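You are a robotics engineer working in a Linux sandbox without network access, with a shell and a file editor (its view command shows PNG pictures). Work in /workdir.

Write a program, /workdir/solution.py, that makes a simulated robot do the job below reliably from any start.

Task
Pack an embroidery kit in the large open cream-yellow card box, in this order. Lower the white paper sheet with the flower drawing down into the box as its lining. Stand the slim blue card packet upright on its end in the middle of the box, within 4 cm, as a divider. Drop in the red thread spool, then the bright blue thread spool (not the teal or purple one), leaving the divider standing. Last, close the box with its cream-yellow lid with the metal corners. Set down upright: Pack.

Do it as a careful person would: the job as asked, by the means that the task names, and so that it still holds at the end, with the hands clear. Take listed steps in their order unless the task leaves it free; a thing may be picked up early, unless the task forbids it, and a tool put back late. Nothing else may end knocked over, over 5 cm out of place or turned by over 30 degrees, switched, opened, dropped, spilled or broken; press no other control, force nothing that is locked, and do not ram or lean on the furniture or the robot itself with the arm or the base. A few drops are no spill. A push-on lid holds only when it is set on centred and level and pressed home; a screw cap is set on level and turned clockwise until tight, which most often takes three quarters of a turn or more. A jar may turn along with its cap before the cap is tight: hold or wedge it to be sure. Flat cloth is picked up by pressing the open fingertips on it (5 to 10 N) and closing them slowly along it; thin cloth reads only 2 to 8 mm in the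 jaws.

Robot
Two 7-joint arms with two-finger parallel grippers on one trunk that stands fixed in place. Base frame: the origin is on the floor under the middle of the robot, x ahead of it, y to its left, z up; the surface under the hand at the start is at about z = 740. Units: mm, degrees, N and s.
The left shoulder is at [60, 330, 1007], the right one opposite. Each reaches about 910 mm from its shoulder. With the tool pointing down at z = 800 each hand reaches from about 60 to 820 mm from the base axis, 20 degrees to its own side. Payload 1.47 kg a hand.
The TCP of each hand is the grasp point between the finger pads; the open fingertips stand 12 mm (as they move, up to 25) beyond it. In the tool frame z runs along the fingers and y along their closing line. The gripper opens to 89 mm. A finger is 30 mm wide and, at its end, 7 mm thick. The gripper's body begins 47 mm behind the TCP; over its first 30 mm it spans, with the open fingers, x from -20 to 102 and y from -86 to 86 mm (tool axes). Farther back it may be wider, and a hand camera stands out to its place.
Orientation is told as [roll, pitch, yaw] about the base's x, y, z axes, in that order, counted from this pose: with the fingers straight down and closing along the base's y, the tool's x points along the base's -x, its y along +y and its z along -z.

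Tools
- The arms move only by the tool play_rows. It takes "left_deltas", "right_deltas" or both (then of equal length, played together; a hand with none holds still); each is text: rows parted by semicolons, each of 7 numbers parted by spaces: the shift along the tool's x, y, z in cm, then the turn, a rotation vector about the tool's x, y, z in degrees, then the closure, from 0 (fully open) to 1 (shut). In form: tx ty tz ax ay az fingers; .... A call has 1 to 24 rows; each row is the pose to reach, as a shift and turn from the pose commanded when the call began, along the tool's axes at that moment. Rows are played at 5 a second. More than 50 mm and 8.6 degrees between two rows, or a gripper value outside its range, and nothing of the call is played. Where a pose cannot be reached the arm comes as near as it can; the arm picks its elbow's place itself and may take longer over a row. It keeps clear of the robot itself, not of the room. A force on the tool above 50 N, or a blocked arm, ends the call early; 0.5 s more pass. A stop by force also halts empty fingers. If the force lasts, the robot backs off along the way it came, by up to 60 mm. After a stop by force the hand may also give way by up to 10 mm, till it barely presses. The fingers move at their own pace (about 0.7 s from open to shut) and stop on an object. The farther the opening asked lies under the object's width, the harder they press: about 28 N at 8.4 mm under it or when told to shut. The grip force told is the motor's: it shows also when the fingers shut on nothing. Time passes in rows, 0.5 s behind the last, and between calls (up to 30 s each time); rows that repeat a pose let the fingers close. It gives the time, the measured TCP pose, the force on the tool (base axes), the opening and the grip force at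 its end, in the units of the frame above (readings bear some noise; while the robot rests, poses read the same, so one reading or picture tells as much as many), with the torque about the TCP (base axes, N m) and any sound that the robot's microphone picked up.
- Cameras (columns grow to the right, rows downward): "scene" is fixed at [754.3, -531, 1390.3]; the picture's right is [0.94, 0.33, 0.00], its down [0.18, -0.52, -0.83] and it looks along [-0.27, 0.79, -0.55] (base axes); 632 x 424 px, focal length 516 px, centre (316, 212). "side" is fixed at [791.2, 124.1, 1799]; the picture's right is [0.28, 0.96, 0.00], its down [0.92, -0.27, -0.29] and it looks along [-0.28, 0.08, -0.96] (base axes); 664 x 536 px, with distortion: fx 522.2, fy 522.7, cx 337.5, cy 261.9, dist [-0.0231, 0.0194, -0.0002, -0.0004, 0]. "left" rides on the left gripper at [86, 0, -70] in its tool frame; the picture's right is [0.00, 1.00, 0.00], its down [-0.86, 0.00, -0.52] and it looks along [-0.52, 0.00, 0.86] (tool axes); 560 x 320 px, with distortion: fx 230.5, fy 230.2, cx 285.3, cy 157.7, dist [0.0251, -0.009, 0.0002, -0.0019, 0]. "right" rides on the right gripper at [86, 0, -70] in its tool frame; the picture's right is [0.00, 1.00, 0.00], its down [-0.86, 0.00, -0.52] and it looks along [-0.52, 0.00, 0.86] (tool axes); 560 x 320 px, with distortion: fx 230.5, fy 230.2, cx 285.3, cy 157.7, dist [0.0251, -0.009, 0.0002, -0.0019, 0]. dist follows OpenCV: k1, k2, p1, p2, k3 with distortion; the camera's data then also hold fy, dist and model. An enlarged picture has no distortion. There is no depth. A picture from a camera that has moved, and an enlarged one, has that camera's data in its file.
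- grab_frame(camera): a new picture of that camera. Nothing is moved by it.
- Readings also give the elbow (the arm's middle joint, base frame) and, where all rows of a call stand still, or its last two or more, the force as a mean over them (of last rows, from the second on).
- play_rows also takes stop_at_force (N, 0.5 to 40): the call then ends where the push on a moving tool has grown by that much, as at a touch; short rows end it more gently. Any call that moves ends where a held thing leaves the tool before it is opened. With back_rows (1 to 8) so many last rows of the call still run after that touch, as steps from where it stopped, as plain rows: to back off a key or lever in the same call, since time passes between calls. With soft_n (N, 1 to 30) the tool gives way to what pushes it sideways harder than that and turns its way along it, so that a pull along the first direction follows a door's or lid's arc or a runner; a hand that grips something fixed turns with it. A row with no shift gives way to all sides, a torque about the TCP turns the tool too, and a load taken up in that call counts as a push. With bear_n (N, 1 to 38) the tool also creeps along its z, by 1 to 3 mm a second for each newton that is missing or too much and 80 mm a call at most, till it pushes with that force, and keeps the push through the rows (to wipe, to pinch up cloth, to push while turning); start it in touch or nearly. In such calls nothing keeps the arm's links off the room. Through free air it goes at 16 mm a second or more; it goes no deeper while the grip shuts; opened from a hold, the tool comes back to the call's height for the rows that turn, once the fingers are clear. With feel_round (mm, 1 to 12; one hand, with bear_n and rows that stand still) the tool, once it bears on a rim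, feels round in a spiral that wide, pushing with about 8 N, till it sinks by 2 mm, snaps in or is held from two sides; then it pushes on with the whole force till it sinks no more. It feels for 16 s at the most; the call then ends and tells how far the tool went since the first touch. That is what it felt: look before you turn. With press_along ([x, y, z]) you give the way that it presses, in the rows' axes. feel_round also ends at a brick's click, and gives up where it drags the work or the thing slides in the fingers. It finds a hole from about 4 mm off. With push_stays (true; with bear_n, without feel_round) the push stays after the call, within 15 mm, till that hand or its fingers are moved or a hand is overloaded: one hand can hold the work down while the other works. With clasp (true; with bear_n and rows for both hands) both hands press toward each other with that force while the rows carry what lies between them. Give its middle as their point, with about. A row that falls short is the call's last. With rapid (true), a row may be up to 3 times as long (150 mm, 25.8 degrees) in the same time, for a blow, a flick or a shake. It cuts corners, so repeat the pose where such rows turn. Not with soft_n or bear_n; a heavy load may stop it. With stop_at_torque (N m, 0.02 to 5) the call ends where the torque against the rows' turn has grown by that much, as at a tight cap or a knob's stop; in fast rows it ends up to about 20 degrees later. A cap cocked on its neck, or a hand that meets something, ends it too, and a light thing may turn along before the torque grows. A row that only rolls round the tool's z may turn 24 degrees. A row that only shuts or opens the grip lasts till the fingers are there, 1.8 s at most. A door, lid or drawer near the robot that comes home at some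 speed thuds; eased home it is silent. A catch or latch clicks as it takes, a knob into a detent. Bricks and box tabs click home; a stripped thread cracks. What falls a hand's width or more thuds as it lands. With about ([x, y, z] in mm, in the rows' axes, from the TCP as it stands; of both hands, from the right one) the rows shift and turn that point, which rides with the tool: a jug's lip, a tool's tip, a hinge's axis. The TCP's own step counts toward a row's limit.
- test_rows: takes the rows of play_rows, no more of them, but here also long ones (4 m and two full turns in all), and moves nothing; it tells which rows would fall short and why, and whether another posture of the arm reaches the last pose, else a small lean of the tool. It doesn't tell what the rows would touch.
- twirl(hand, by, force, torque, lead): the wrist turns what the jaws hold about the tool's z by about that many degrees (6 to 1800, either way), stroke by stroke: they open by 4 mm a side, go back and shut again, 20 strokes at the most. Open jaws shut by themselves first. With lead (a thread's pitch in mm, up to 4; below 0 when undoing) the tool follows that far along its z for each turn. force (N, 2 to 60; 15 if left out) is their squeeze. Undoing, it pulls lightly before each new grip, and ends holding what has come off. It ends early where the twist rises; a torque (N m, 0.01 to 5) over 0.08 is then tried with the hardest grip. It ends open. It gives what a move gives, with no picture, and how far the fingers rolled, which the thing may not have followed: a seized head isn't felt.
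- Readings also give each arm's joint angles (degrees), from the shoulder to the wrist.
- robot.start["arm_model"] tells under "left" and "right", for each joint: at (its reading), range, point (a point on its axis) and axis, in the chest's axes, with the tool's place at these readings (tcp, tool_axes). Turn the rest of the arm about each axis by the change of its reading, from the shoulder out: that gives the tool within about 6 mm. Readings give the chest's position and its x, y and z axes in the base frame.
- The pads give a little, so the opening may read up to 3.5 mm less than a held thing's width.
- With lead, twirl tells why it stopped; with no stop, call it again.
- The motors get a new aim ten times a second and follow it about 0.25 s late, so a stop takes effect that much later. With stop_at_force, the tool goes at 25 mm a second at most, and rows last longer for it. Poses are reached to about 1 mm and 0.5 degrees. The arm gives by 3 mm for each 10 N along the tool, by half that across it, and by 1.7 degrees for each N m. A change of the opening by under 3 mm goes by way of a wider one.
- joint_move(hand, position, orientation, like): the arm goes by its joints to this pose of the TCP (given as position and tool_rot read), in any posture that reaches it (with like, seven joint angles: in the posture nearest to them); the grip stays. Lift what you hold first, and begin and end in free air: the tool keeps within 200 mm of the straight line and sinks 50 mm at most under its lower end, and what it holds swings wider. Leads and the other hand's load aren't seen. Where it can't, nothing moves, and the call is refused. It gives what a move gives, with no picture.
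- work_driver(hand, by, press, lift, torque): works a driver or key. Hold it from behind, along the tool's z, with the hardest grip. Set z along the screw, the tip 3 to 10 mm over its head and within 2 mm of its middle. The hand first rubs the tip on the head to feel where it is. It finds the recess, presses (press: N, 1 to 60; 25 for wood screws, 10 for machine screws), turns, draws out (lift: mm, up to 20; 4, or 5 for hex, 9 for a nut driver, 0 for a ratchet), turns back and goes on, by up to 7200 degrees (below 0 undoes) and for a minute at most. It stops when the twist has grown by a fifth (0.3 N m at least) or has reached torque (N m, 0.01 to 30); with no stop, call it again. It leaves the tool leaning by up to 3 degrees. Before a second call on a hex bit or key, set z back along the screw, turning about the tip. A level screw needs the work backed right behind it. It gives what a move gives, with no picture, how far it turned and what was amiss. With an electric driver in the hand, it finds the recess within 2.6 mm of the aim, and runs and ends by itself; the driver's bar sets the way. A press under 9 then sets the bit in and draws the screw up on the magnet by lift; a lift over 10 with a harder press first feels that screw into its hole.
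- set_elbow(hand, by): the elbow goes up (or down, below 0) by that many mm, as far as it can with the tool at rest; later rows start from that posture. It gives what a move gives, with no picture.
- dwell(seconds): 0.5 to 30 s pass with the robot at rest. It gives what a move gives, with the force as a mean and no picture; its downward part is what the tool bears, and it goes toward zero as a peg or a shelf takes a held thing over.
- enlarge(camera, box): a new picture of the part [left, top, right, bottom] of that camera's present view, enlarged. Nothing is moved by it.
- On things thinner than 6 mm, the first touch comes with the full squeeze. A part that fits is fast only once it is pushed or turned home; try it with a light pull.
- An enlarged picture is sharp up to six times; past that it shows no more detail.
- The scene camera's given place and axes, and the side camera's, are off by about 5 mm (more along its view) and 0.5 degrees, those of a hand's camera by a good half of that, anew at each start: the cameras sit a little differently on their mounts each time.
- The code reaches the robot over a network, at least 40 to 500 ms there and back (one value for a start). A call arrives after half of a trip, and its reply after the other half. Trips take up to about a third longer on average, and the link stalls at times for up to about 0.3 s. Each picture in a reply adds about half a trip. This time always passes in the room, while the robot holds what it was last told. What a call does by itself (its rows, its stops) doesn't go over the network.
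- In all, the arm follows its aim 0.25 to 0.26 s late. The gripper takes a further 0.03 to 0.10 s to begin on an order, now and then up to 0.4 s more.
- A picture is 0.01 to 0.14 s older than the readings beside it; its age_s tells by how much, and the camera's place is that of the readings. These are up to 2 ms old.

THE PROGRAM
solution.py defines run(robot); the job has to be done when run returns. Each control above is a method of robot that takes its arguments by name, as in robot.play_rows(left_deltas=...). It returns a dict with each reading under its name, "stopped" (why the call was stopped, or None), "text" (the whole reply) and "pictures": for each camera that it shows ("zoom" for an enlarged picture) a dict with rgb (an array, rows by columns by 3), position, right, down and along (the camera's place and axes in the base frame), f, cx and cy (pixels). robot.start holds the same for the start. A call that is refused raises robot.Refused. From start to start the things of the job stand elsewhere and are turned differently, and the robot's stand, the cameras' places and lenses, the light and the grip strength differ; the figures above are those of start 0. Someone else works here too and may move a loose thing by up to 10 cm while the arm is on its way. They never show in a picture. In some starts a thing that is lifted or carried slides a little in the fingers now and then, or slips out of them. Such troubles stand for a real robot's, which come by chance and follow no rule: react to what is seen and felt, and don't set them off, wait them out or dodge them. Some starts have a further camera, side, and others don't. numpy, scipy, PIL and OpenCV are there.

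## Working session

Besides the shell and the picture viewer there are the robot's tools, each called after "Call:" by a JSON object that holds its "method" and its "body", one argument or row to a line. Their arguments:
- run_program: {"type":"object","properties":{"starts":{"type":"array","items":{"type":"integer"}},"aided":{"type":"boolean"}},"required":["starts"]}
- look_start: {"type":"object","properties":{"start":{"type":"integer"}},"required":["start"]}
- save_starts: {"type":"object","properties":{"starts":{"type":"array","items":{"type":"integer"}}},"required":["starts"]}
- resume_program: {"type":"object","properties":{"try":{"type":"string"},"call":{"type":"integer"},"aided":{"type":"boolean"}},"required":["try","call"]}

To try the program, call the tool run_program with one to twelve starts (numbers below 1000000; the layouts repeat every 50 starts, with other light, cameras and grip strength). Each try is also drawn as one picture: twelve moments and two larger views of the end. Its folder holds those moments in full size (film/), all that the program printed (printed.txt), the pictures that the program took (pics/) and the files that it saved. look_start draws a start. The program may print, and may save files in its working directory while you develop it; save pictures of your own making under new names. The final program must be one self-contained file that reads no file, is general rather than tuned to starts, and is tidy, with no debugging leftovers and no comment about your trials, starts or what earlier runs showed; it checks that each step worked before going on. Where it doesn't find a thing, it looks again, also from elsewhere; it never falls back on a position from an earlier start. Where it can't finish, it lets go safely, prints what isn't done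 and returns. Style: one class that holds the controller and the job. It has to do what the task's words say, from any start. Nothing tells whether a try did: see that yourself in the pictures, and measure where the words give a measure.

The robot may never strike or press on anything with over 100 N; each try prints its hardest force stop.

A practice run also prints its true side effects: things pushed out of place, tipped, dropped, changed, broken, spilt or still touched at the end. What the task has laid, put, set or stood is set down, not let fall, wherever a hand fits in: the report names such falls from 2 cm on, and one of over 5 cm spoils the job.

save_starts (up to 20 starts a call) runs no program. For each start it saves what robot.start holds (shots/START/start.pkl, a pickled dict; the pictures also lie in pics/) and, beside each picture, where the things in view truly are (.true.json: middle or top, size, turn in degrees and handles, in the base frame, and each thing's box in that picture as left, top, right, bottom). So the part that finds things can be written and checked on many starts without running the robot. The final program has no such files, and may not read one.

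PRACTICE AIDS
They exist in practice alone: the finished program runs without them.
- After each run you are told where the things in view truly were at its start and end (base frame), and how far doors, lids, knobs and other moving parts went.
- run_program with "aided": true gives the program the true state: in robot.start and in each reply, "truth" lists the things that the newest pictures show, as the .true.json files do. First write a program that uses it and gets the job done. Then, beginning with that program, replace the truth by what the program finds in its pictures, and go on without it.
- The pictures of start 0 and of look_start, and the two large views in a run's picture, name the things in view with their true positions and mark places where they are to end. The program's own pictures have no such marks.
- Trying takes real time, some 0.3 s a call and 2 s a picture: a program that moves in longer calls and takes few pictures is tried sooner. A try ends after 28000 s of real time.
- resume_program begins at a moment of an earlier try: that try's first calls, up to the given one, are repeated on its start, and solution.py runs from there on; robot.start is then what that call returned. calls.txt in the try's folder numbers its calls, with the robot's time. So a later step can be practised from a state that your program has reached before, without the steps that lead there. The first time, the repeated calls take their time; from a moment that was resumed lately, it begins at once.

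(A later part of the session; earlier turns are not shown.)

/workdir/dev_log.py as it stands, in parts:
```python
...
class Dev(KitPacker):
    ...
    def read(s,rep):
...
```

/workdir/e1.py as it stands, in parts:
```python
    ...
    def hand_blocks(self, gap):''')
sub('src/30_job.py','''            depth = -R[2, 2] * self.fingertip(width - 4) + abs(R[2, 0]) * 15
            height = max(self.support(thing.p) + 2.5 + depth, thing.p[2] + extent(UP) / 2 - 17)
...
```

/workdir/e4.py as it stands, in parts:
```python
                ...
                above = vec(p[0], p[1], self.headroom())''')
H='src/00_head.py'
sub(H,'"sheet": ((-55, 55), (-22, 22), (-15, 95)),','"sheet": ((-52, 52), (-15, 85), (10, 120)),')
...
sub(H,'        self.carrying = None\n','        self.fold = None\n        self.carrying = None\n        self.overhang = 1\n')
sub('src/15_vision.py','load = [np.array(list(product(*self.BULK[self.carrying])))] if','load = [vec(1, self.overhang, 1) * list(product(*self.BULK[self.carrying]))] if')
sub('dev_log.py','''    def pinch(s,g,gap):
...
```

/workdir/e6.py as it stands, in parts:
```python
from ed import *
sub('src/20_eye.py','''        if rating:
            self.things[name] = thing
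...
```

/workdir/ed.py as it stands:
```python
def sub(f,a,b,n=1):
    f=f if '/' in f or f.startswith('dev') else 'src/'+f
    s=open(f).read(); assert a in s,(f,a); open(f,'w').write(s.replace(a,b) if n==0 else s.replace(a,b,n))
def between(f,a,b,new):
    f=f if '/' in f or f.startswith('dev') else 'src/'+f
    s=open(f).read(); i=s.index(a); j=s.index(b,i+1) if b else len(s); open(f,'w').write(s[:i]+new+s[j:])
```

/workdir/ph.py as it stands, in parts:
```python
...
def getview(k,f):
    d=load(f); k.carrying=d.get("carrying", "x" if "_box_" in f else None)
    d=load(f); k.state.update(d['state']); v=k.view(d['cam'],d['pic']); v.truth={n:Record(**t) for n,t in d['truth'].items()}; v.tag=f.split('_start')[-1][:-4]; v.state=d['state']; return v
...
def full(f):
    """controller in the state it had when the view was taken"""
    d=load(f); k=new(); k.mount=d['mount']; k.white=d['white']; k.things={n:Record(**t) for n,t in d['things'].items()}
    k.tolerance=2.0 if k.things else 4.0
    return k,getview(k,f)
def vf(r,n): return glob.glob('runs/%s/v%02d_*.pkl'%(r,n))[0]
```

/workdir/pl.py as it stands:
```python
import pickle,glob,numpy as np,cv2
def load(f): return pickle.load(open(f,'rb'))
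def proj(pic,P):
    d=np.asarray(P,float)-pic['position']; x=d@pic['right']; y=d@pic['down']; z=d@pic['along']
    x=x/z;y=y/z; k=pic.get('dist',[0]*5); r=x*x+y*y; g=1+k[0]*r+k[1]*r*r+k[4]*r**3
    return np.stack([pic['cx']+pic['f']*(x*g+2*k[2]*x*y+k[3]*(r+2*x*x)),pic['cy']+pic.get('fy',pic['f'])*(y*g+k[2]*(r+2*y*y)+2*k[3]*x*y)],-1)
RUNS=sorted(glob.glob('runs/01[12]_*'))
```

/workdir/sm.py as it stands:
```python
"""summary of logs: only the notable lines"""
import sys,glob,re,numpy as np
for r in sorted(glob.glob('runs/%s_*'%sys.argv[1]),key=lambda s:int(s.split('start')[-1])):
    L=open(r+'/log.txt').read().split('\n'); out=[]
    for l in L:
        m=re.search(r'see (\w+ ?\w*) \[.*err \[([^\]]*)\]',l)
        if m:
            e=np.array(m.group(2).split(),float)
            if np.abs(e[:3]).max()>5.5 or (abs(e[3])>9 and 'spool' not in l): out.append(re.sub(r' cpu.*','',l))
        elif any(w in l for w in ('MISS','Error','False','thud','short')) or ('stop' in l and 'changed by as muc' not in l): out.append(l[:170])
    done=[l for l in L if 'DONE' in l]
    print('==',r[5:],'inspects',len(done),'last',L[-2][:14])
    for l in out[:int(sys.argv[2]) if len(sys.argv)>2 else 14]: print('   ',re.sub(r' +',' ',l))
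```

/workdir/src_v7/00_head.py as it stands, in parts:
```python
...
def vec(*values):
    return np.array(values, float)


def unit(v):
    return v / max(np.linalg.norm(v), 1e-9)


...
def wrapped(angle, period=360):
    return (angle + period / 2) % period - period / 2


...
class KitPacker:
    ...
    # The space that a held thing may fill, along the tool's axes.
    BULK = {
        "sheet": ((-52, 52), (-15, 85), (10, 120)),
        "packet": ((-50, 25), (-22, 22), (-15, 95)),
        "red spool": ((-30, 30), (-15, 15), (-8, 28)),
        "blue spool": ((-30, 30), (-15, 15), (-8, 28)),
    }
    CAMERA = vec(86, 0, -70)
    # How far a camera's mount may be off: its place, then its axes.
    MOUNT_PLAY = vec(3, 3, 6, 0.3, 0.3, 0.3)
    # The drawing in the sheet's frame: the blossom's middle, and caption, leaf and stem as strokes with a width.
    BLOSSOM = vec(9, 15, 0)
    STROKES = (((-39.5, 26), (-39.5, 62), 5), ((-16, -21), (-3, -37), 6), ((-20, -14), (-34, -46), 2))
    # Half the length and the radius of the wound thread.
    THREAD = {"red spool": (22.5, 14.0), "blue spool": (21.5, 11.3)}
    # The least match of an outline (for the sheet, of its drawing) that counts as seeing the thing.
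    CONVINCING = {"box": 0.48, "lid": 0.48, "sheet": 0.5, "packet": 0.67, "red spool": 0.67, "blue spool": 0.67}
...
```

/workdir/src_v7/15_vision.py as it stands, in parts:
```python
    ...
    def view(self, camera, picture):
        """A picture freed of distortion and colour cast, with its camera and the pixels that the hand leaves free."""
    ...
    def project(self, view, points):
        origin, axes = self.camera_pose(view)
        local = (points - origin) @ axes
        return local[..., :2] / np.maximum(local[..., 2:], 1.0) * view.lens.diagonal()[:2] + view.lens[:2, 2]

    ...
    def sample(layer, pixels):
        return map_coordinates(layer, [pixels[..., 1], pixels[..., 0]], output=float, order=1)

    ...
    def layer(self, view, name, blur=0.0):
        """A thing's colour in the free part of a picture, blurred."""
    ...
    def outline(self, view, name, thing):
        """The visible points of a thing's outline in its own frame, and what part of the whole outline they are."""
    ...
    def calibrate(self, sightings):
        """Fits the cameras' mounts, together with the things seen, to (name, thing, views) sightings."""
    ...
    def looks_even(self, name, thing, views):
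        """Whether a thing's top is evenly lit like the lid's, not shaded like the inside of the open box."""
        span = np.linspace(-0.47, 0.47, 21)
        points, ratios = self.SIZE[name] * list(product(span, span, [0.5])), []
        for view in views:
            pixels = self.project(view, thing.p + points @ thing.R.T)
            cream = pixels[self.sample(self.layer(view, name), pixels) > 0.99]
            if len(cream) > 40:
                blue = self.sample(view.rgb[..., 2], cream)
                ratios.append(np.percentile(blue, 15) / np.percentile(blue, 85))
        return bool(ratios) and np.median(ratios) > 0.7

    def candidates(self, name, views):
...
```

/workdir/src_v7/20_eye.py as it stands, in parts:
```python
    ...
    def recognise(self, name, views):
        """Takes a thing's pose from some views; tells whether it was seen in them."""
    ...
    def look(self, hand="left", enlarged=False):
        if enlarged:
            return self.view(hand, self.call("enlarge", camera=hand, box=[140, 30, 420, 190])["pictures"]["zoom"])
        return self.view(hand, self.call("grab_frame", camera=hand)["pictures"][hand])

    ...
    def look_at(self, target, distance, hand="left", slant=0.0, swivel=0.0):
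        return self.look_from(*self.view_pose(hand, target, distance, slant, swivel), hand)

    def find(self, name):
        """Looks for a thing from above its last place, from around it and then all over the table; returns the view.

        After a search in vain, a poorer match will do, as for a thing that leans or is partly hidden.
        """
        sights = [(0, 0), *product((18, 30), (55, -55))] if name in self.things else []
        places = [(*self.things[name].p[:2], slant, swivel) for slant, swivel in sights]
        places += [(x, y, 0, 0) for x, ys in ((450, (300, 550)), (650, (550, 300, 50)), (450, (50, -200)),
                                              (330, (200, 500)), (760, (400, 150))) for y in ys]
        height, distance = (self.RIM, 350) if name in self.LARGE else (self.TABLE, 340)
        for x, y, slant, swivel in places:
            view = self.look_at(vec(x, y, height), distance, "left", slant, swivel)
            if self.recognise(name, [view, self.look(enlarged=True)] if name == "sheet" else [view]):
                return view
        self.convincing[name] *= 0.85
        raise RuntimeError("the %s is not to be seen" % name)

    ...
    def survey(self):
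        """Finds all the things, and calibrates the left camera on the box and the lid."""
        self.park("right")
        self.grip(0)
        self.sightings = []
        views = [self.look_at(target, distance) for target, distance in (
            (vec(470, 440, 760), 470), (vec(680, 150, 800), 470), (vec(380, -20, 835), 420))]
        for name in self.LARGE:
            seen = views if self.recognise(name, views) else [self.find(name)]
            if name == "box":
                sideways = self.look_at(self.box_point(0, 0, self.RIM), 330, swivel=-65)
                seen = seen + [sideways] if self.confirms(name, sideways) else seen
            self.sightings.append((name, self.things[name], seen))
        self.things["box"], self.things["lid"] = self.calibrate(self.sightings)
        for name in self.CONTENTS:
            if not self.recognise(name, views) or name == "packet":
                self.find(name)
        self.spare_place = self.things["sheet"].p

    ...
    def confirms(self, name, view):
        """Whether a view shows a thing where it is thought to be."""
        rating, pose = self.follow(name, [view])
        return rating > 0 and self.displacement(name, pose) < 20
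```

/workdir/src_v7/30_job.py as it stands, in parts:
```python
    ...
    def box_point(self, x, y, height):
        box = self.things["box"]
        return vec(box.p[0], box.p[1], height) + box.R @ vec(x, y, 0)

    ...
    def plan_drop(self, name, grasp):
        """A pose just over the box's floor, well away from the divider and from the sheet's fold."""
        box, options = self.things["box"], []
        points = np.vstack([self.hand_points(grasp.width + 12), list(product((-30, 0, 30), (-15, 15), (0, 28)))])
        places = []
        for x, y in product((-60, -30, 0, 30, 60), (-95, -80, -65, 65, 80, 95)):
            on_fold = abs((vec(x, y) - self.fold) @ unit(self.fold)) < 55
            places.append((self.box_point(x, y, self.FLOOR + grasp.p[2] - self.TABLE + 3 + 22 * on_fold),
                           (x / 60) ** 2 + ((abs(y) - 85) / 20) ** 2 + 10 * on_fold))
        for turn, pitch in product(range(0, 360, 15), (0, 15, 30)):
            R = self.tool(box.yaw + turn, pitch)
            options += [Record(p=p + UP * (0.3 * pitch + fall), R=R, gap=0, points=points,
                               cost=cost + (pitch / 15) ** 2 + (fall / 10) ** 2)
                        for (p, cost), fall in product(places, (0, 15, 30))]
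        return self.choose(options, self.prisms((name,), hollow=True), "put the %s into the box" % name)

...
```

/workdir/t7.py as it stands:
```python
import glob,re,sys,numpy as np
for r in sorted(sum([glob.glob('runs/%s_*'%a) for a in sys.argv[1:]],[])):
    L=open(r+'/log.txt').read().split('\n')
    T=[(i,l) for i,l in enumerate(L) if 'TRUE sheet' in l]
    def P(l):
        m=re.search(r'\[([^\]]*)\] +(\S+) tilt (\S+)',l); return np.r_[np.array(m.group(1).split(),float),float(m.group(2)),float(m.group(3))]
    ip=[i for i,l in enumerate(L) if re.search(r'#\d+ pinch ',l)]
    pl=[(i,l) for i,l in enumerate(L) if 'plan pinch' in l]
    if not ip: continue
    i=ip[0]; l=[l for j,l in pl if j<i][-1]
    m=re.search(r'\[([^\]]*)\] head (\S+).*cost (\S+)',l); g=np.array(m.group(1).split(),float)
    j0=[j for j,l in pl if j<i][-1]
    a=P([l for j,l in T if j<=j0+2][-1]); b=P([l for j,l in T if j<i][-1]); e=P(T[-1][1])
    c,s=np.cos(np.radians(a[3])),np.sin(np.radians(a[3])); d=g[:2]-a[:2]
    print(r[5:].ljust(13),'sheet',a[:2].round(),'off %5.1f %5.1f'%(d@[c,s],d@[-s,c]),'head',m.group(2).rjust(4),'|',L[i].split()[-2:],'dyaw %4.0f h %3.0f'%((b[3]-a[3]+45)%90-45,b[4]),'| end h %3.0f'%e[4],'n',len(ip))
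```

```bash
cd /workdir && cat > t14.py <<'E'
"""offline: lid recognition after calibrating on the box; evenness per view"""
from ph import *
from multiprocessing import Pool
def ev(k,name,thing,view):
    span=np.linspace(-0.47,0.47,21); points=k.SIZE[name]*list(product(span,span,[0.5]))
    px=k.project(view,thing.p+points@thing.R.T); c=px[k.sample(k.layer(view,name),px)>0.99]
    if len(c)>40: b=k.sample(view.rgb[...,2],c); return np.percentile(b,15)/np.percentile(b,85)
def job(r):
    try:
        k,v=full(vf(r[5:],3)); V=[getview(k,vf(r[5:],i)) for i in (1,2,3,4)]
    except Exception as e: return None
    if k.things or 'lid' not in v.truth: return None
    k.tolerance=4.0; T=v.truth['lid']
    k.recognise('box',V[:3]); near=lambda C:min(C,key=lambda t:np.linalg.norm(t.p-T.p)+abs(wrapped(t.yaw-T.yaw,180)))
    m0=near(k.candidates('lid',V[:3])).match
    k.things['box'],=k.calibrate([('box',k.things['box'],V if k.confirms('box',V[3]) else V[:3])])
    m2=near(k.candidates('lid',V[:3])).match; k.tolerance=4.0
    m4=near(k.candidates('lid',V[:3])).match
    ok=k.recognise('lid',V[:3]); e=np.linalg.norm(k.things['lid'].p-T.p) if ok else -1
    E={'box':[],'lid':[]}
    for f in sorted(glob.glob(r+'/v*.pkl')):
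        kk,w=full(f)
        if 'box' not in kk.things: kk.things['box']=w.truth['box']
        closed=np.linalg.norm((w.truth['lid'].p-w.truth['box'].p)[:2])<200
        for n in E:
            if n=='box' and closed: continue
            if kk.outline(w,n,w.truth[n])[1]>0.4:
                x=ev(kk,n,w.truth[n],w)
                if x: E[n].append(x)
    return r[5:],m0,m2,m4,e,max(E['box']),min(E['lid'])
R=sorted(sum((glob.glob('runs/%s_*'%a) for a in sys.argv[1:]),[]))
X=[x for x in Pool(2).map(job,R) if x]
for x in X:
    if x[1]<0.6 or x[2]<0.55 or not 0<=x[4]<7 or x[5]>0.66 or x[6]<0.8: print(x[0],*['%.2f'%v for v in x[1:]])
A=np.array([x[1:] for x in X]); np.set_printoptions(precision=2); print(len(A),A.min(0),A.mean(0),A.max(0))
E
time python t14.py 067 060 058 053 052 046
```

```text
046_start50 0.54 0.70 0.75 2.70 0.51 0.85
046_start55 0.66 0.54 0.65 3.00 0.53 0.86
052_start77 0.60 0.74 0.85 1.15 0.53 0.89
052_start78 0.60 0.55 0.68 0.99 0.64 0.82
053_start116 0.74 0.52 0.71 2.43 0.52 0.86
053_start85 0.70 0.62 0.71 2.99 0.58 0.80
053_start87 0.70 0.49 0.68 2.15 0.63 0.82
058_start119 0.71 0.68 0.75 0.24 0.67 0.83
058_start122 0.67 0.72 0.84 2.45 0.66 0.78
058_start127 0.59 0.70 0.83 1.10 0.51 0.87
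060_start159 0.53 0.59 0.75 2.92 0.63 0.83
067_start171 0.62 0.53 0.68 1.15 0.61 0.84
067_start177 0.41 0.66 0.80 3.36 0.51 0.86
70 [0.41 0.49 0.65 0.16 0.45 0.78] [0.68 0.64 0.73 2.02 0.55 0.85] [0.8  0.77 0.86 5.65 0.67 0.92]
real	1m12.795s
user	2m15.085s
sys	0m3.037s
```

```bash
cd /workdir && cat > e19.py <<'E'
from ed import *
sub('src/15_vision.py','np.median(ratios) > 0.7','np.median(ratios) > 0.74')
sub('src/20_eye.py','''        for name in self.LARGE:
            seen = views if''','''        for name in self.LARGE:
            self.tolerance = 4.0
            seen = views if''')
sub('src/20_eye.py','''        self.things["box"], self.things["lid"] = self.calibrate(self.sightings)
''','''            self.things.update(zip(self.LARGE, self.calibrate(self.sightings)))
''')
sub('src/20_eye.py','''            if self.recognise(name, [view, self.look(enlarged=True)] if name == "sheet" else [view]):
                return view
''','''            seen = self.recognise(name, [view, self.look(enlarged=True)] if name == "sheet" else [view])
            if seen and name in self.LARGE and np.linalg.norm(self.things[name].p[:2] - (x, y)) > 150:
                view = self.look_at(vec(*self.things[name].p[:2], height), distance)
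                seen = self.recognise(name, [view])
            if seen:
                return view
''')
sub('src/20_eye.py','''        After a search in vain,''','''        A large thing that shows only at the side of a view is looked at again from above it.
        After a search in vain,''')
E
python e19.py && cat ed.py && awk 'length>120' src/*.py; python sv.py -n 067_178:1,3,5,10,11,12; sed -n 8,24p runs/067_start178/log.txt | cut -c1-160
```

```text
def sub(f,a,b,n=1):
    f=f if '/' in f or f.startswith('dev') else 'src/'+f
    s=open(f).read(); assert a in s,(f,a); open(f,'w').write(s.replace(a,b) if n==0 else s.replace(a,b,n))
def between(f,a,b,new):
    f=f if '/' in f or f.startswith('dev') else 'src/'+f
    s=open(f).read(); i=s.index(a); j=s.index(b,i+1) if b else len(s); open(f,'w').write(s[:i]+new+s[j:])
  24.4 #11 see lid [1, 2, 3] [333.  -51.2 835. ] 0 m 0.68 s 0.64 err [ 3.  -1.2  0.  -0.1] cpu 0.32
  24.4 #11 calib [-0.  -0.4  0.   0. ] [-0.6 -0.4  0.  -0.2] [ 1.1  2.1  1.2 -0.2  0.1  0. ] [ 0. -0.  0. -0. -0. -0.]
  24.4 #11 see sheet [1, 2, 3] [378.1 250.5 740. ] 3 m 0.84 s 1.0 err [-1.9  0.8  0.  -0.6] cpu 0.86
  24.4 #11 MISS packet [1, 2, 3]
  30.7 #14 MISS packet [5]
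  37.2 #18 MISS packet [6]
  43.3 #22 MISS packet [7]
  48.1 #26 MISS packet [8]
  52.9 #30 MISS packet [9]
  57.7 #34 MISS packet [10]
  61.5 #37 MISS packet [11]
  67.4 #41 see packet [12] [268.  490.1 795. ] 141 m 0.81 s 0.86 err [-1.   0.1  0.  -2.9] cpu 0.14
  67.4 #41 MISS red spool [1, 2, 3]
  72.0 #45 see red spool [13] [349.4 399.  755. ] 25 m 0.83 s 0.94 err [-0.6 -1.   0.   0.6] cpu 0.07
  72.0 #45 see blue spool [1, 2, 3] [359.7 481.4 768. ] 4 m 0.83 s 1.0 err [  9.7   1.4  13.  -20.1] cpu 0.09
  72.0 #45  plan pinch the sheet [374.5 310.4 760.8] head 3 lean 0 gap 66 cost 2.04 room 23.57 cpu 0.0
  74.4 #47 see sheet [14] [376.8 248.8 740. ] 3 m 0.78 s 1.0 err [-3.2 -0.9  0.  -0.9] cpu 0.3
```

View /workdir/m.png

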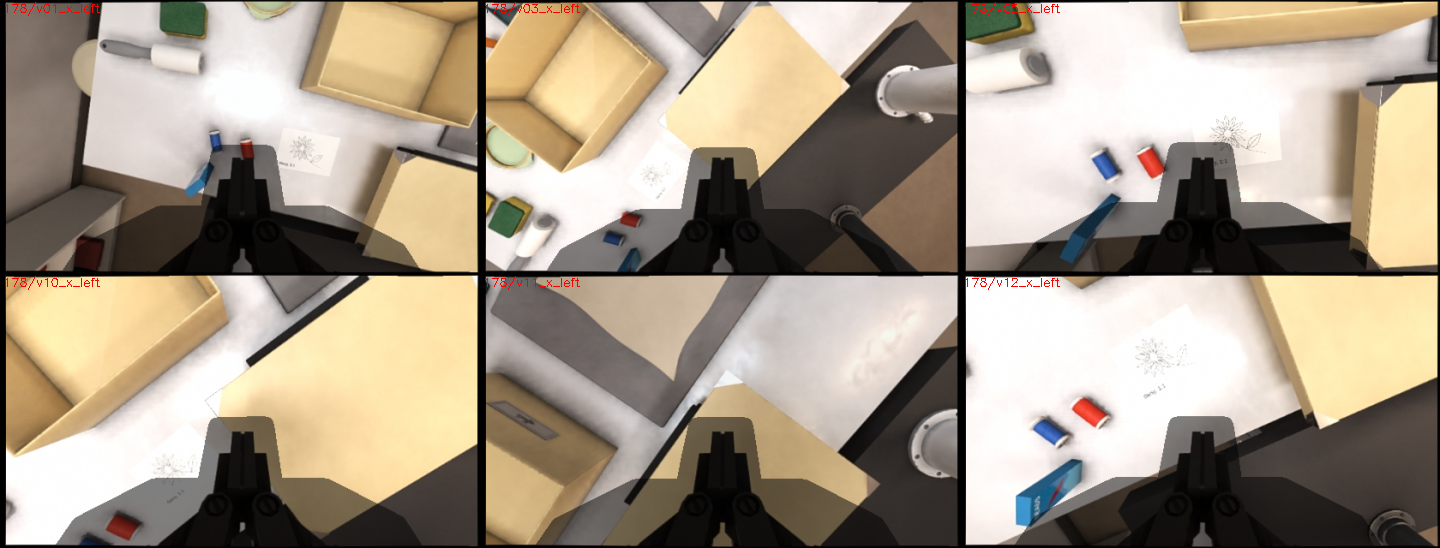

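```bash
cd /workdir && cat > e20.py <<'E'
from ed import *
between('src/20_eye.py','        places += [(x, y, 0, 0)','        height, distance =','''        places += [(x, y, 0, 0) for x, y in self.SEARCH]
''')
sub('src/00_head.py','''    # How far a camera's mount''','''    # The aims of a search that covers the table.
    SEARCH = ((450, 300), (330, 500), (450, 550), (650, 550), (650, 300), (650, 50), (450, 50), (450, -200),
              (330, 200), (760, 400), (760, 150))
    # How far a camera's mount''')
E
python e20.py && awk 'length>120' src/*.py; cat src/*.py dev_log.py > solution.py && python -c "import ast;ast.parse(open('solution.py').read())"; sed -n '/def find/,/def redness/p' src/20_eye.py
```

```text
    def find(self, name):
        """Looks for a thing from above its last place, from around it and then all over the table; returns the view.

        A large thing that shows only at the side of a view is looked at again from above it.
        After a search in vain, a poorer match will do, as for a thing that leans or is partly hidden.
        """
        sights = [(0, 0), *product((18, 30), (55, -55))] if name in self.things else []
        places = [(*self.things[name].p[:2], slant, swivel) for slant, swivel in sights]
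        places += [(x, y, 0, 0) for x, y in self.SEARCH]
        height, distance = (self.RIM, 350) if name in self.LARGE else (self.TABLE, 340)
        for x, y, slant, swivel in places:
            view = self.look_at(vec(x, y, height), distance, "left", slant, swivel)
            seen = self.recognise(name, [view, self.look(enlarged=True)] if name == "sheet" else [view])
            if seen and name in self.LARGE and np.linalg.norm(self.things[name].p[:2] - (x, y)) > 150:
                view = self.look_at(vec(*self.things[name].p[:2], height), distance)
                seen = self.recognise(name, [view])
            if seen:
                return view
        self.convincing[name] *= 0.85
        raise RuntimeError("the %s is not to be seen" % name)

    def redness(self, view):
```

Call:
{"method": "run_program", "body": {
  "starts": [177,182,184,185,186,187,188,200,201,202,203,204],
  "aided": true
}}

```text
start 177: the program ran to its end; ended at 305 s after 151 calls; force stops 0; side effects: none; picture: runs/068_start177/film.png
truly, at the start (base frame, mm): pattern sheet middle [480.0, 200.0, 740.0]; cream storage box middle [740.0, 120.0, 802.0], turned 0.0 degrees; bead pack middle [519.0, 537.0, 795.0], turned -46.0 degrees; cream storage box top [740.0, 120.0, 744.0], turned 0.0 degrees; thread spool middle [450.0, 350.0, 755.0], turned -105.0 degrees; thread spool middle [450.0, 430.0, 755.0], turned -105.0 degrees; cream storage box lid middle [430.0, -100.0, 835.0], turned 0.0 degrees; archive box lid middle [430.0, -100.0, 806.0], turned 0.0 degrees; archive box middle [430.0, -100.0, 778.0], turned 0.0 degrees
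truly, at the end (base frame, mm): pattern sheet middle [757.0, 146.0, 756.0]; cream storage box middle [748.0, 127.0, 802.0], turned 0.0 degrees; bead pack middle [746.0, 117.0, 799.0], turned -1.0 degrees; cream storage box top [748.0, 127.0, 744.0], turned 0.0 degrees; thread spool middle [750.0, 231.0, 759.0], turned -16.0 degrees; thread spool middle [711.0, 205.0, 769.0], turned -41.0 degrees; cream storage box lid middle [748.0, 128.0, 851.0], turned 0.0 degrees; lint roller middle [610.0, 610.0, 766.0], turned -85.0 degrees
truly, parts that move: teal iron dial turns from 0 (shut) to 270 (open) degrees: 0 at the start, 0 to 0 on the way, 0 at the end
The kit is packed and the box is closed.
end t 304.7 calls 151

start 182: the program ran to its end; ended at 337 s after 149 calls; force stops 0; side effects: none; picture: runs/068_start182/film.png
truly, at the start (base frame, mm): pattern sheet middle [430.0, 300.0, 740.0]; cream storage box middle [661.0, 222.0, 802.0], turned 175.0 degrees; bead pack middle [573.0, 502.0, 795.0], turned -92.0 degrees; cream storage box top [661.0, 222.0, 744.0], turned 175.0 degrees; thread spool middle [400.0, 450.0, 755.0], turned -105.0 degrees; thread spool middle [400.0, 530.0, 755.0], turned -105.0 degrees; cream storage box lid middle [380.0, 0.0, 835.0], turned 0.0 degrees; archive box lid middle [380.0, 0.0, 806.0], turned 0.0 degrees; archive box middle [380.0, 0.0, 778.0], turned 0.0 degrees
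truly, at the end (base frame, mm): pattern sheet middle [653.0, 229.0, 749.0]; cream storage box middle [669.0, 228.0, 802.0], turned 176.0 degrees; bead pack middle [664.0, 216.0, 799.0], turned 174.0 degrees; cream storage box top [669.0, 228.0, 744.0], turned 176.0 degrees; thread spool middle [661.0, 149.0, 759.0], turned -3.0 degrees; thread spool middle [673.0, 317.0, 759.0], turned -3.0 degrees; cream storage box lid middle [669.0, 228.0, 851.0], turned -4.0 degrees; lint roller middle [560.0, 710.0, 766.0], turned -85.0 degrees
truly, parts that move: teal iron dial turns from 0 (shut) to 270 (open) degrees: 0 at the start, 0 to 0 on the way, 0 at the end
The kit is packed and the box is closed.
end t 337.3 calls 149

start 184: the program ran to its end; ended at 366 s after 152 calls; force stops 0; side effects: none; picture: runs/068_start184/film.png
truly, at the start (base frame, mm): pattern sheet middle [380.0, 300.0, 740.0]; cream storage box middle [666.0, 186.0, 802.0], turned -176.0 degrees; bead pack middle [438.0, 657.0, 795.0], turned 4.0 degrees; cream storage box top [666.0, 186.0, 744.0], turned -176.0 degrees; thread spool middle [350.0, 450.0, 755.0], turned -105.0 degrees; thread spool middle [350.0, 530.0, 755.0], turned -105.0 degrees; cream storage box lid middle [330.0, 0.0, 835.0], turned 0.0 degrees; archive box lid middle [330.0, 0.0, 806.0], turned 0.0 degrees; archive box middle [330.0, 0.0, 778.0], turned 0.0 degrees
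truly, at the end (base frame, mm): pattern sheet middle [661.0, 190.0, 747.0]; cream storage box middle [674.0, 193.0, 802.0], turned -176.0 degrees; bead pack middle [674.0, 177.0, 799.0], turned 3.0 degrees; cream storage box top [674.0, 193.0, 744.0], turned -176.0 degrees; thread spool middle [679.0, 111.0, 759.0], turned 3.0 degrees; thread spool middle [669.0, 281.0, 759.0], turned 5.0 degrees; cream storage box lid middle [674.0, 193.0, 851.0], turned 4.0 degrees; lint roller middle [510.0, 710.0, 766.0], turned -85.0 degrees
truly, parts that move: teal iron dial turns from 0 (shut) to 270 (open) degrees: 0 at the start, 0 to 0 on the way, 0 at the end
The kit is packed and the box is closed.
end t 366.3 calls 152

start 185: the program ran to its end; ended at 298 s after 151 calls; force stops 0; side effects: none; picture: runs/068_start185/film.png
truly, at the start (base frame, mm): pattern sheet middle [380.0, 250.0, 740.0]; cream storage box middle [611.0, 161.0, 802.0], turned 4.0 degrees; bead pack middle [432.0, 576.0, 795.0], turned 69.0 degrees; cream storage box top [611.0, 161.0, 744.0], turned 4.0 degrees; thread spool middle [350.0, 400.0, 755.0], turned -105.0 degrees; thread spool middle [350.0, 480.0, 755.0], turned -105.0 degrees; cream storage box lid middle [330.0, -50.0, 835.0], turned 0.0 degrees; archive box lid middle [330.0, -50.0, 806.0], turned 0.0 degrees; archive box middle [330.0, -50.0, 778.0], turned 0.0 degrees; lint roller middle [510.0, 660.0, 766.0], turned -85.0 degrees; sponge middle [600.0, 610.0, 756.0]
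truly, at the end (base frame, mm): pattern sheet middle [630.0, 171.0, 750.0]; cream storage box middle [619.0, 168.0, 802.0], turned 3.0 degrees; bead pack middle [623.0, 153.0, 799.0], turned 2.0 degrees; cream storage box top [619.0, 168.0, 744.0], turned 3.0 degrees; thread spool middle [623.0, 86.0, 759.0], turned 4.0 degrees; thread spool middle [611.0, 256.0, 759.0], turned 8.0 degrees; cream storage box lid middle [619.0, 169.0, 851.0], turned 3.0 degrees; lint roller middle [510.0, 660.0, 766.0], turned -85.0 degrees; sponge middle [600.0, 610.0, 756.0]
truly, parts that move: teal iron dial turns from 0 (shut) to 270 (open) degrees: 0 at the start, 0 to 0 on the way, 0 at the end
The kit is packed and the box is closed.
end t 297.8 calls 151

start 186: the program ran to its end; ended at 296 s after 147 calls; force stops 0; side effects: none; picture: runs/068_start186/film.png
truly, at the start (base frame, mm): pattern sheet middle [480.0, 250.0, 740.0]; cream storage box middle [722.0, 145.0, 802.0], turned 179.0 degrees; bead pack middle [542.0, 538.0, 795.0], turned -124.0 degrees; cream storage box top [722.0, 145.0, 744.0], turned 179.0 degrees; thread spool middle [450.0, 400.0, 755.0], turned -105.0 degrees; thread spool middle [450.0, 480.0, 755.0], turned -105.0 degrees; cream storage box lid middle [430.0, -50.0, 835.0], turned 0.0 degrees; archive box lid middle [430.0, -50.0, 806.0], turned 0.0 degrees; archive box middle [430.0, -50.0, 778.0], turned 0.0 degrees
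truly, at the end (base frame, mm): pattern sheet middle [714.0, 151.0, 747.0]; cream storage box middle [730.0, 151.0, 802.0], turned 179.0 degrees; bead pack middle [729.0, 136.0, 799.0], turned 178.0 degrees; cream storage box top [730.0, 151.0, 744.0], turned 179.0 degrees; thread spool middle [735.0, 239.0, 759.0], turned 163.0 degrees; thread spool middle [729.0, 47.0, 759.0], turned -166.0 degrees; cream storage box lid middle [730.0, 151.0, 851.0], turned -1.0 degrees; lint roller middle [610.0, 660.0, 766.0], turned -85.0 degrees
truly, parts that move: teal iron dial turns from 0 (shut) to 270 (open) degrees: 0 at the start, 0 to 0 on the way, 0 at the end
The kit is packed and the box is closed.
end t 295.6 calls 147

start 187: the program ran to its end; ended at 305 s after 153 calls; force stops 0; side effects: none; picture: runs/068_start187/film.png
truly, at the start (base frame, mm): pattern sheet middle [380.0, 300.0, 740.0]; cream storage box middle [655.0, 189.0, 802.0], turned 167.0 degrees; bead pack middle [533.0, 474.0, 795.0], turned 121.0 degrees; cream storage box top [655.0, 189.0, 744.0], turned 167.0 degrees; thread spool middle [350.0, 450.0, 755.0], turned -105.0 degrees; thread spool middle [350.0, 530.0, 755.0], turned -105.0 degrees; cream storage box lid middle [330.0, 0.0, 835.0], turned 0.0 degrees; archive box lid middle [330.0, 0.0, 806.0], turned 0.0 degrees; archive box middle [330.0, 0.0, 778.0], turned 0.0 degrees; lint roller middle [510.0, 710.0, 766.0], turned -85.0 degrees; sponge middle [600.0, 660.0, 756.0]
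truly, at the end (base frame, mm): pattern sheet middle [650.0, 200.0, 747.0]; cream storage box middle [665.0, 195.0, 802.0], turned 166.0 degrees; bead pack middle [662.0, 183.0, 799.0], turned -11.0 degrees; cream storage box top [665.0, 195.0, 744.0], turned 166.0 degrees; thread spool middle [616.0, 124.0, 759.0], turned 1.0 degrees; thread spool middle [677.0, 123.0, 759.0], turned 75.0 degrees; cream storage box lid middle [665.0, 195.0, 851.0], turned -14.0 degrees; lint roller middle [510.0, 710.0, 766.0], turned -85.0 degrees
truly, parts that move: teal iron dial turns from 0 (shut) to 270 (open) degrees: 0 at the start, 0 to 0 on the way, 0 at the end
The kit is packed and the box is closed.
end t 305.3 calls 153

start 188: the program ran to its end; ended at 310 s after 158 calls; force stops 0; side effects: none; picture: runs/068_start188/film.png
truly, at the start (base frame, mm): pattern sheet middle [480.0, 250.0, 740.0]; cream storage box middle [740.0, 170.0, 802.0], turned 0.0 degrees; bead pack middle [584.0, 254.0, 795.0], turned 164.0 degrees; cream storage box top [740.0, 170.0, 744.0], turned 0.0 degrees; thread spool middle [450.0, 400.0, 755.0], turned -105.0 degrees; thread spool middle [450.0, 480.0, 755.0], turned -105.0 degrees; cream storage box lid middle [430.0, -50.0, 835.0], turned 0.0 degrees; archive box lid middle [430.0, -50.0, 806.0], turned 0.0 degrees; archive box middle [430.0, -50.0, 778.0], turned 0.0 degrees
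truly, at the end (base frame, mm): pattern sheet middle [736.0, 176.0, 749.0]; cream storage box middle [750.0, 178.0, 802.0], turned 0.0 degrees; bead pack middle [753.0, 165.0, 799.0], turned -180.0 degrees; cream storage box top [750.0, 178.0, 744.0], turned 0.0 degrees; thread spool middle [740.0, 267.0, 759.0], turned -14.0 degrees; thread spool middle [842.0, 263.0, 759.0], turned -8.0 degrees; cream storage box lid middle [750.0, 178.0, 851.0], turned 0.0 degrees; lint roller middle [610.0, 660.0, 766.0], turned -85.0 degrees
truly, parts that move: teal iron dial turns from 0 (shut) to 270 (open) degrees: 0 at the start, 0 to 0 on the way, 0 at the end
The kit is packed and the box is closed.
end t 310.2 calls 158

start 200: the program ran to its end; ended at 349 s after 160 calls; force stops 0; side effects: none; picture: runs/068_start200/film.png
truly, at the start (base frame, mm): pattern sheet middle [480.0, 300.0, 740.0]; cream storage box middle [740.0, 220.0, 802.0], turned 0.0 degrees; bead pack middle [566.0, 535.0, 795.0], turned 170.0 degrees; cream storage box top [740.0, 220.0, 744.0], turned 0.0 degrees; thread spool middle [450.0, 450.0, 755.0], turned -105.0 degrees; thread spool middle [450.0, 530.0, 755.0], turned -105.0 degrees; cream storage box lid middle [430.0, 0.0, 835.0], turned 0.0 degrees; archive box lid middle [430.0, 0.0, 806.0], turned 0.0 degrees; archive box middle [430.0, 0.0, 778.0], turned 0.0 degrees
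truly, at the end (base frame, mm): pattern sheet middle [757.0, 232.0, 759.0]; cream storage box middle [748.0, 227.0, 802.0], turned 0.0 degrees; bead pack middle [747.0, 212.0, 799.0], turned -180.0 degrees; cream storage box top [748.0, 227.0, 744.0], turned 0.0 degrees; thread spool middle [751.0, 313.0, 759.0], turned -16.0 degrees; thread spool middle [747.0, 123.0, 759.0], turned 13.0 degrees; cream storage box lid middle [749.0, 228.0, 851.0], turned 0.0 degrees
truly, parts that move: teal iron dial turns from 0 (shut) to 270 (open) degrees: 0 at the start, 0 to 0 on the way, 0 at the end
The kit is packed and the box is closed.
end t 349.2 calls 160

start 201: the program ran to its end; ended at 288 s after 145 calls; force stops 0; side effects: none; picture: runs/068_start201/film.png
truly, at the start (base frame, mm): pattern sheet middle [480.0, 250.0, 740.0]; cream storage box middle [729.0, 134.0, 802.0], turned 13.0 degrees; bead pack middle [428.0, 536.0, 795.0], turned 161.0 degrees; cream storage box top [729.0, 134.0, 744.0], turned 13.0 degrees; thread spool middle [450.0, 400.0, 755.0], turned -105.0 degrees; thread spool middle [450.0, 480.0, 755.0], turned -105.0 degrees; cream storage box lid middle [430.0, -50.0, 835.0], turned 0.0 degrees; archive box lid middle [430.0, -50.0, 806.0], turned 0.0 degrees; archive box middle [430.0, -50.0, 778.0], turned 0.0 degrees
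truly, at the end (base frame, mm): pattern sheet middle [724.0, 139.0, 747.0]; cream storage box middle [736.0, 143.0, 802.0], turned 13.0 degrees; bead pack middle [740.0, 128.0, 799.0], turned -167.0 degrees; cream storage box top [736.0, 143.0, 744.0], turned 13.0 degrees; thread spool middle [717.0, 228.0, 759.0], turned 175.0 degrees; thread spool middle [718.0, 225.0, 789.0], turned 175.0 degrees; cream storage box lid middle [736.0, 143.0, 851.0], turned 13.0 degrees; lint roller middle [610.0, 660.0, 766.0], turned -85.0 degrees
truly, parts that move: teal iron dial turns from 0 (shut) to 270 (open) degrees: 0 at the start, 0 to 0 on the way, 0 at the end
The kit is packed and the box is closed.
end t 287.8 calls 145

start 202: the program ran to its end; ended at 311 s after 147 calls; force stops 0; side effects: none; picture: runs/068_start202/film.png
truly, at the start (base frame, mm): pattern sheet middle [480.0, 200.0, 740.0]; cream storage box middle [741.0, 58.0, 802.0], turned -1.0 degrees; bead pack middle [493.0, 566.0, 795.0], turned 110.0 degrees; cream storage box top [741.0, 58.0, 744.0], turned -1.0 degrees; thread spool middle [450.0, 350.0, 755.0], turned -105.0 degrees; thread spool middle [450.0, 430.0, 755.0], turned -105.0 degrees; cream storage box lid middle [430.0, -100.0, 835.0], turned 0.0 degrees; archive box lid middle [430.0, -100.0, 806.0], turned 0.0 degrees; archive box middle [430.0, -100.0, 778.0], turned 0.0 degrees
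truly, at the end (base frame, mm): pattern sheet middle [737.0, 63.0, 749.0]; cream storage box middle [749.0, 64.0, 802.0], turned 0.0 degrees; bead pack middle [748.0, 49.0, 799.0], turned 170.0 degrees; cream storage box top [749.0, 64.0, 744.0], turned 0.0 degrees; thread spool middle [720.0, 183.0, 759.0], turned 120.0 degrees; thread spool middle [725.0, 140.0, 760.0], turned 88.0 degrees; cream storage box lid middle [750.0, 64.0, 851.0], turned 0.0 degrees; lint roller middle [610.0, 610.0, 766.0], turned -85.0 degrees
truly, parts that move: teal iron dial turns from 0 (shut) to 270 (open) degrees: 0 at the start, 0 to 0 on the way, 0 at the end
The kit is packed and the box is closed.
end t 311.3 calls 147

start 203: the program ran to its end; ended at 313 s after 149 calls; force stops 0; side effects: none; picture: runs/068_start203/film.png
truly, at the start (base frame, mm): pattern sheet middle [430.0, 300.0, 740.0]; cream storage box middle [694.0, 172.0, 802.0], turned -6.0 degrees; bead pack middle [317.0, 538.0, 795.0], turned 60.0 degrees; cream storage box top [694.0, 172.0, 744.0], turned -6.0 degrees; thread spool middle [400.0, 450.0, 755.0], turned -105.0 degrees; thread spool middle [400.0, 530.0, 755.0], turned -105.0 degrees; cream storage box lid middle [380.0, 0.0, 835.0], turned 0.0 degrees; archive box lid middle [380.0, 0.0, 806.0], turned 0.0 degrees; archive box middle [380.0, 0.0, 778.0], turned 0.0 degrees; lint roller middle [560.0, 710.0, 766.0], turned -85.0 degrees; sponge middle [650.0, 660.0, 756.0]
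truly, at the end (base frame, mm): pattern sheet middle [688.0, 183.0, 747.0]; cream storage box middle [701.0, 179.0, 802.0], turned -6.0 degrees; bead pack middle [699.0, 167.0, 799.0], turned -6.0 degrees; cream storage box top [701.0, 179.0, 744.0], turned -6.0 degrees; thread spool middle [691.0, 98.0, 759.0], turned 173.0 degrees; thread spool middle [710.0, 280.0, 759.0], turned -5.0 degrees; cream storage box lid middle [702.0, 180.0, 851.0], turned -6.0 degrees; lint roller middle [560.0, 710.0, 766.0], turned -85.0 degrees
truly, parts that move: teal iron dial turns from 0 (shut) to 270 (open) degrees: 0 at the start, 0 to 0 on the way, 0 at the end
The kit is packed and the box is closed.
end t 312.5 calls 149

start 204: the program ran to its end; ended at 319 s after 144 calls; force stops 0; side effects: none; picture: runs/068_start204/film.png
truly, at the start (base frame, mm): pattern sheet middle [430.0, 300.0, 740.0]; cream storage box middle [660.0, 212.0, 802.0], turned -176.0 degrees; bead pack middle [490.0, 554.0, 795.0], turned -163.0 degrees; cream storage box top [660.0, 212.0, 744.0], turned -176.0 degrees; thread spool middle [400.0, 450.0, 755.0], turned -105.0 degrees; thread spool middle [400.0, 530.0, 755.0], turned -105.0 degrees; cream storage box lid middle [380.0, 0.0, 835.0], turned 0.0 degrees; archive box lid middle [380.0, 0.0, 806.0], turned 0.0 degrees; archive box middle [380.0, 0.0, 778.0], turned 0.0 degrees
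truly, at the end (base frame, mm): pattern sheet middle [676.0, 227.0, 749.0]; cream storage box middle [670.0, 221.0, 802.0], turned -177.0 degrees; bead pack middle [677.0, 208.0, 799.0], turned -176.0 degrees; cream storage box top [670.0, 221.0, 744.0], turned -177.0 degrees; thread spool middle [676.0, 143.0, 759.0], turned -178.0 degrees; thread spool middle [649.0, 314.0, 759.0], turned 7.0 degrees; cream storage box lid middle [669.0, 222.0, 851.0], turned 3.0 degrees; lint roller middle [560.0, 710.0, 766.0], turned -85.0 degrees
truly, parts that move: teal iron dial turns from 0 (shut) to 270 (open) degrees: 0 at the start, 0 to 0 on the way, 0 at the end
The kit is packed and the box is closed.
end t 318.4 calls 144
```

```bash
cd /workdir; python sm.py 068 6 | grep -v "MISS box"; grep -E "spool|DONE" runs/068_start201/log.txt | tail -22 | cut -c1-170; python t7.py 068 | cut -c1-14,56-
```

```text
== 068_start177 inspects 5 last  300.6 #150 DO
== 068_start182 inspects 5 last  332.9 #148 DO
== 068_start184 inspects 5 last  361.5 #151 DO
     33.4 #14 see red spool [1, 2, 3] [361.4 453.4 768. ] 6 m 0.73 s 1.0 err [ 11.4 3.4 13. -18.4]
== 068_start185 inspects 5 last  293.8 #150 DO
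     24.1 #11 MISS packet [1, 2, 3]
     29.7 #14 MISS red spool [1, 2, 3]
     31.0 #16 see blue spool [1, 2, 3] [359.3 481.5 768. ] 3 m 0.87 s 1.0 err [ 9.3 1.5 13. -21.3]
== 068_start186 inspects 5 last  291.6 #146 DO
     18.1 #9 see box [1, 2, 3] [720.2 138.1 802. ] 0 m 0.63 s 0.93 err [-1.8 -6.9 0. 0.7]
== 068_start187 inspects 5 last  301.5 #152 DO
     30.2 #14 see red spool [1, 2, 3] [361.6 455.5 768. ] 9 m 0.68 s 0.92 err [ 11.6 5.5 13. -14.6]
== 068_start188 inspects 5 last  306.4 #157 DO
     98.6 #46 see packet [10] [576.7 255.9 795. ] -16 m 0.67 s 1.0 err [-7.3 1.9 0. -0.1]
     301.3 #152 text left hand out of reach, approached as far as the arm can: row 20 (row 20: joint 1 at its end (1 is at the shoulder); short by 5.0 mm and 2.0 degrees)
== 068_start200 inspects 5 last  344.9 #159 DO
== 068_start201 inspects 5 last  283.6 #144 DO
     23.5 #12 MISS packet [1, 2, 3]
     198.9 #93 MISS red spool [17]
     198.9 #93 see blue spool [17] [710. 223.7 755. ] 90 m 0.85 s 1.0 err [ -2. 7.7 -34. 66. ]
== 068_start202 inspects 5 last  306.2 #146 DO
     217.6 #95 see blue spool [17] [717.6 135.4 755. ] 0 m 0.83 s 1.0 err [ -0.4 0.4 -6. -24.3]
== 068_start203 inspects 5 last  308.2 #148 DO
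== 068_start204 inspects 5 last  314.1 #143 DO
 139.6 #64    TRUE red spool [711. 216. 978.] 24 tilt 105
 140.8 #66    TRUE red spool [711. 216. 943.] 24 tilt 105
 146.2 #67    TRUE red spool [710. 215. 825.] 24 tilt 105
 148.3 #68    TRUE red spool [710. 216. 789.] 24 tilt 105
 151.5 #70    TRUE red spool [711. 219. 759.] 24 tilt 90
 158.9 #74 see red spool [14] [710.1 219.6 755. ] 267 m 0.87 s 1.0 err [-0.9  0.6 -4.  62.8] cpu 0.08
 158.9 #74 DONE ['packet', 'red spool', 'sheet'] [-1 18 22 78 -8 64  5]
 158.9 #74  plan grasp the blue spool [449.1 480.  767.3] head 24 lean 0 gap 66.0 cost 0.64 room 99.0 cpu 0.0
 163.3 #77 see blue spool [15] [449.5 479.6 755. ] 24 m 0.82 s 1.0 err [-0.5 -0.4  0.  -0.1] cpu 0.15
 175.8 #82    TRUE blue spool [452. 478. 978.] 24 tilt 90
 175.8 #82  plan put the blue spool into the box [710.3 210.7 811.3] head -92 lean 0 gap 0 cost 13.14 room 13.28 cpu 0.99
 181.5 #83    TRUE blue spool [711. 211. 977.] 24 tilt 90
 182.6 #85    TRUE blue spool [709. 210. 945.] 24 tilt 90
 188.0 #86    TRUE blue spool [710. 210. 824.] 24 tilt 90
 189.6 #87    TRUE blue spool [711. 210. 800.] 24 tilt 90
 192.5 #89    TRUE blue spool [712. 216. 789.] 24 tilt 90
 198.9 #93 MISS red spool [17]
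 198.9 #93 see blue spool [17] [710.  223.7 755. ] 90 m 0.85 s 1.0 err [ -2.    7.7 -34.   66. ] cpu 0.07
 198.9 #93 DONE ['blue spool', 'packet', 'red spool', 'sheet'] [ 4 17 16 79 -6 64  3]
 254.3 #124    TRUE red spool [716. 227. 759.] 24 tilt 90
 254.3 #124    TRUE blue spool [717. 224. 789.] 24 tilt 90
 283.6 #144 DONE ['blue spool', 'lid', 'packet', 'red spool', 'sheet'] [  2  27  -9  61  37  85 -78]
068_start177   3 | ['True', '3.5'] dyaw   26 h  65 | end h  58 n 1
068_start182   3 | ['True', '1.6'] dyaw    1 h  35 | end h  34 n 1
068_start184   2 | ['True', '1.5'] dyaw    1 h  36 | end h  17 n 1
068_start185  12 | ['True', '1.9'] dyaw    8 h  36 | end h  23 n 1
068_start186   4 | ['True', '1.4'] dyaw    0 h  34 | end h  17 n 1
068_start187   1 | ['True', '1.6'] dyaw    1 h  35 | end h  17 n 1
068_start188   4 | ['True', '1.4'] dyaw   -0 h  34 | end h  25 n 1
068_start200   4 | ['True', '1.9'] dyaw   33 h  60 | end h  64 n 1
068_start201   4 | ['True', '1.7'] dyaw    0 h  35 | end h  19 n 1
068_start202   4 | ['True', '1.7'] dyaw    1 h  34 | end h  38 n 1
068_start203   4 | ['True', '1.7'] dyaw    0 h  35 | end h  18 n 1
068_start204  11 | ['True', '1.6'] dyaw    8 h  37 | end h  23 n 1
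```

```bash
cd /workdir && cat > e21.py <<'E'
from ed import *
sub('src/30_job.py','''        places = []
        for x, y in product((-60, -30, 0, 30, 60), (-95, -80, -65, 65, 80, 95)):
            on_fold = abs((vec(x, y) - self.fold) @ unit(self.fold)) < 55
            places.append((self.box_point(x, y, self.FLOOR + grasp.p[2] - self.TABLE + 3 + 22 * on_fold),
                           (x / 60) ** 2 + ((abs(y) - 85) / 20) ** 2 + 10 * on_fold))
''','''        places = []
        for x, y in product((-60, -30, 0, 30, 60), (-95, -80, -65, 65, 80, 95)):
            on_fold = abs((vec(x, y) - self.fold) @ unit(self.fold)) < 55
            p = self.box_point(x, y, self.FLOOR + grasp.p[2] - self.TABLE + 3 + 22 * on_fold)
            taken = any(np.linalg.norm((self.things[other].p - p)[:2]) < 40 for other in self.SPOOLS if other != name)
            places.append((p, (x / 60) ** 2 + ((abs(y) - 85) / 20) ** 2 + 10 * on_fold + 25 * taken))
''')
sub('src/30_job.py','''well away from the divider and from the sheet's fold.''','''well away from the divider, the sheet's fold and the other spool.''')
E
python e21.py; awk 'length>120' src/*.py
cat > t15.py <<'E'
import glob,re,sys,numpy as np
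rows=[]
for r in sorted(sum([glob.glob('runs/%s_*'%a) for a in sys.argv[1:]],[])):
    try: L=open(r+'/log.txt').read().split('\n')
    except: continue
    T=[(i,l) for i,l in enumerate(L) if 'TRUE sheet' in l]
    def P(l):
        m=re.search(r'\[([^\]]*)\] +(\S+) tilt (\S+)',l); return np.r_[np.array(m.group(1).split(),float),float(m.group(2)),float(m.group(3))]
    ip=[i for i,l in enumerate(L) if re.search(r'#\d+ pinch ',l)]
    if not ip: continue
    i=ip[0]; st=[j for j,l in enumerate(L[:i]) if 'stop' in l and 'changed by' in l]; se=[l for l in L[:i] if 'see sheet' in l]; pl=[l for l in L[:i] if 'plan pinch' in l]
    if not st or not se: continue
    g=np.array(re.findall(r'\[([^\]]*)\]',L[st[-1]])[0].split(),float)
    a=P([l for j,l in T if j<st[-1]][-1]); b=P([l for j,l in T if j<i][-1])
    e=np.array(re.search(r'err \[([^\]]*)\]',se[-1]).group(1).split(),float); head=float(re.search(r'head (\S+)',pl[-1]).group(1))
    c,s=np.cos(np.radians(a[3])),np.sin(np.radians(a[3])); d=g[:2]-a[:2]; x,y=d@[c,s],d@[-s,c]
    rows.append((x*np.sign(y),abs(y),e[3]+8*round(((head-a[3]+45)%90-45)/8),(b[3]-a[3]+45)%90-45,b[4],float(L[i].split()[3])))
A=np.array(rows); A=A[A[:,5]==66]; sk=(np.abs(A[:,3]-A[:,2])>8)
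np.set_printoptions(precision=1,suppress=True,linewidth=200)
print(len(A),sk.sum()); print(A[sk][:,:5].T)
for k,n in enumerate(('x','y','yaw')):
    o=np.argsort(A[:,k]); print(n,[('%.1f..%.1f'%(A[p,k].min(),A[p,k].max()),int(sk[p].sum())) for p in np.array_split(o,5)])
E
python t15.py 044 045 046 052 053 056 058 059 060 067 068
```

```text
98 17
[[ 0.8  3.7  0.7 -0.4  1.4 -0.3  0.2 -2.8 -2.  -1.4 -1.2 -0.5  1.5  0.3  0.7 -2.8 -2.3]
 [61.7 59.  55.3 59.5 61.8 58.5 60.6 59.9 57.3 61.2 57.6 58.4 59.9 61.  58.5 57.8 57.9]
 [-1.2 -0.5 -1.4 -1.  -0.8 -0.9 -8.7 -0.6 -0.8 -0.6 -1.2 -1.3 -0.6 -0.8 -1.  -0.9 -0.6]
 [19.1 32.2 41.2 13.9 24.8 16.6  1.9 15.  29.1 17.3 32.3 31.9 22.3 20.8 31.9 25.6 32.7]
 [46.  54.  60.  34.  52.  60.  60.  78.  48.  52.  64.  60.  60.  35.  54.  65.  60. ]]
x [('-3.8..-1.7', 4), ('-1.6..-1.1', 2), ('-1.0..-0.2', 3), ('-0.1..0.9', 5), ('0.9..3.7', 3)]
y [('55.3..58.5', 8), ('58.5..59.4', 1), ('59.5..60.0', 3), ('60.1..61.0', 2), ('61.2..63.1', 3)]
yaw [('-8.7..-1.0', 6), ('-1.0..-0.8', 4), ('-0.8..-0.7', 2), ('-0.7..-0.6', 2), ('-0.6..7.4', 3)]
```

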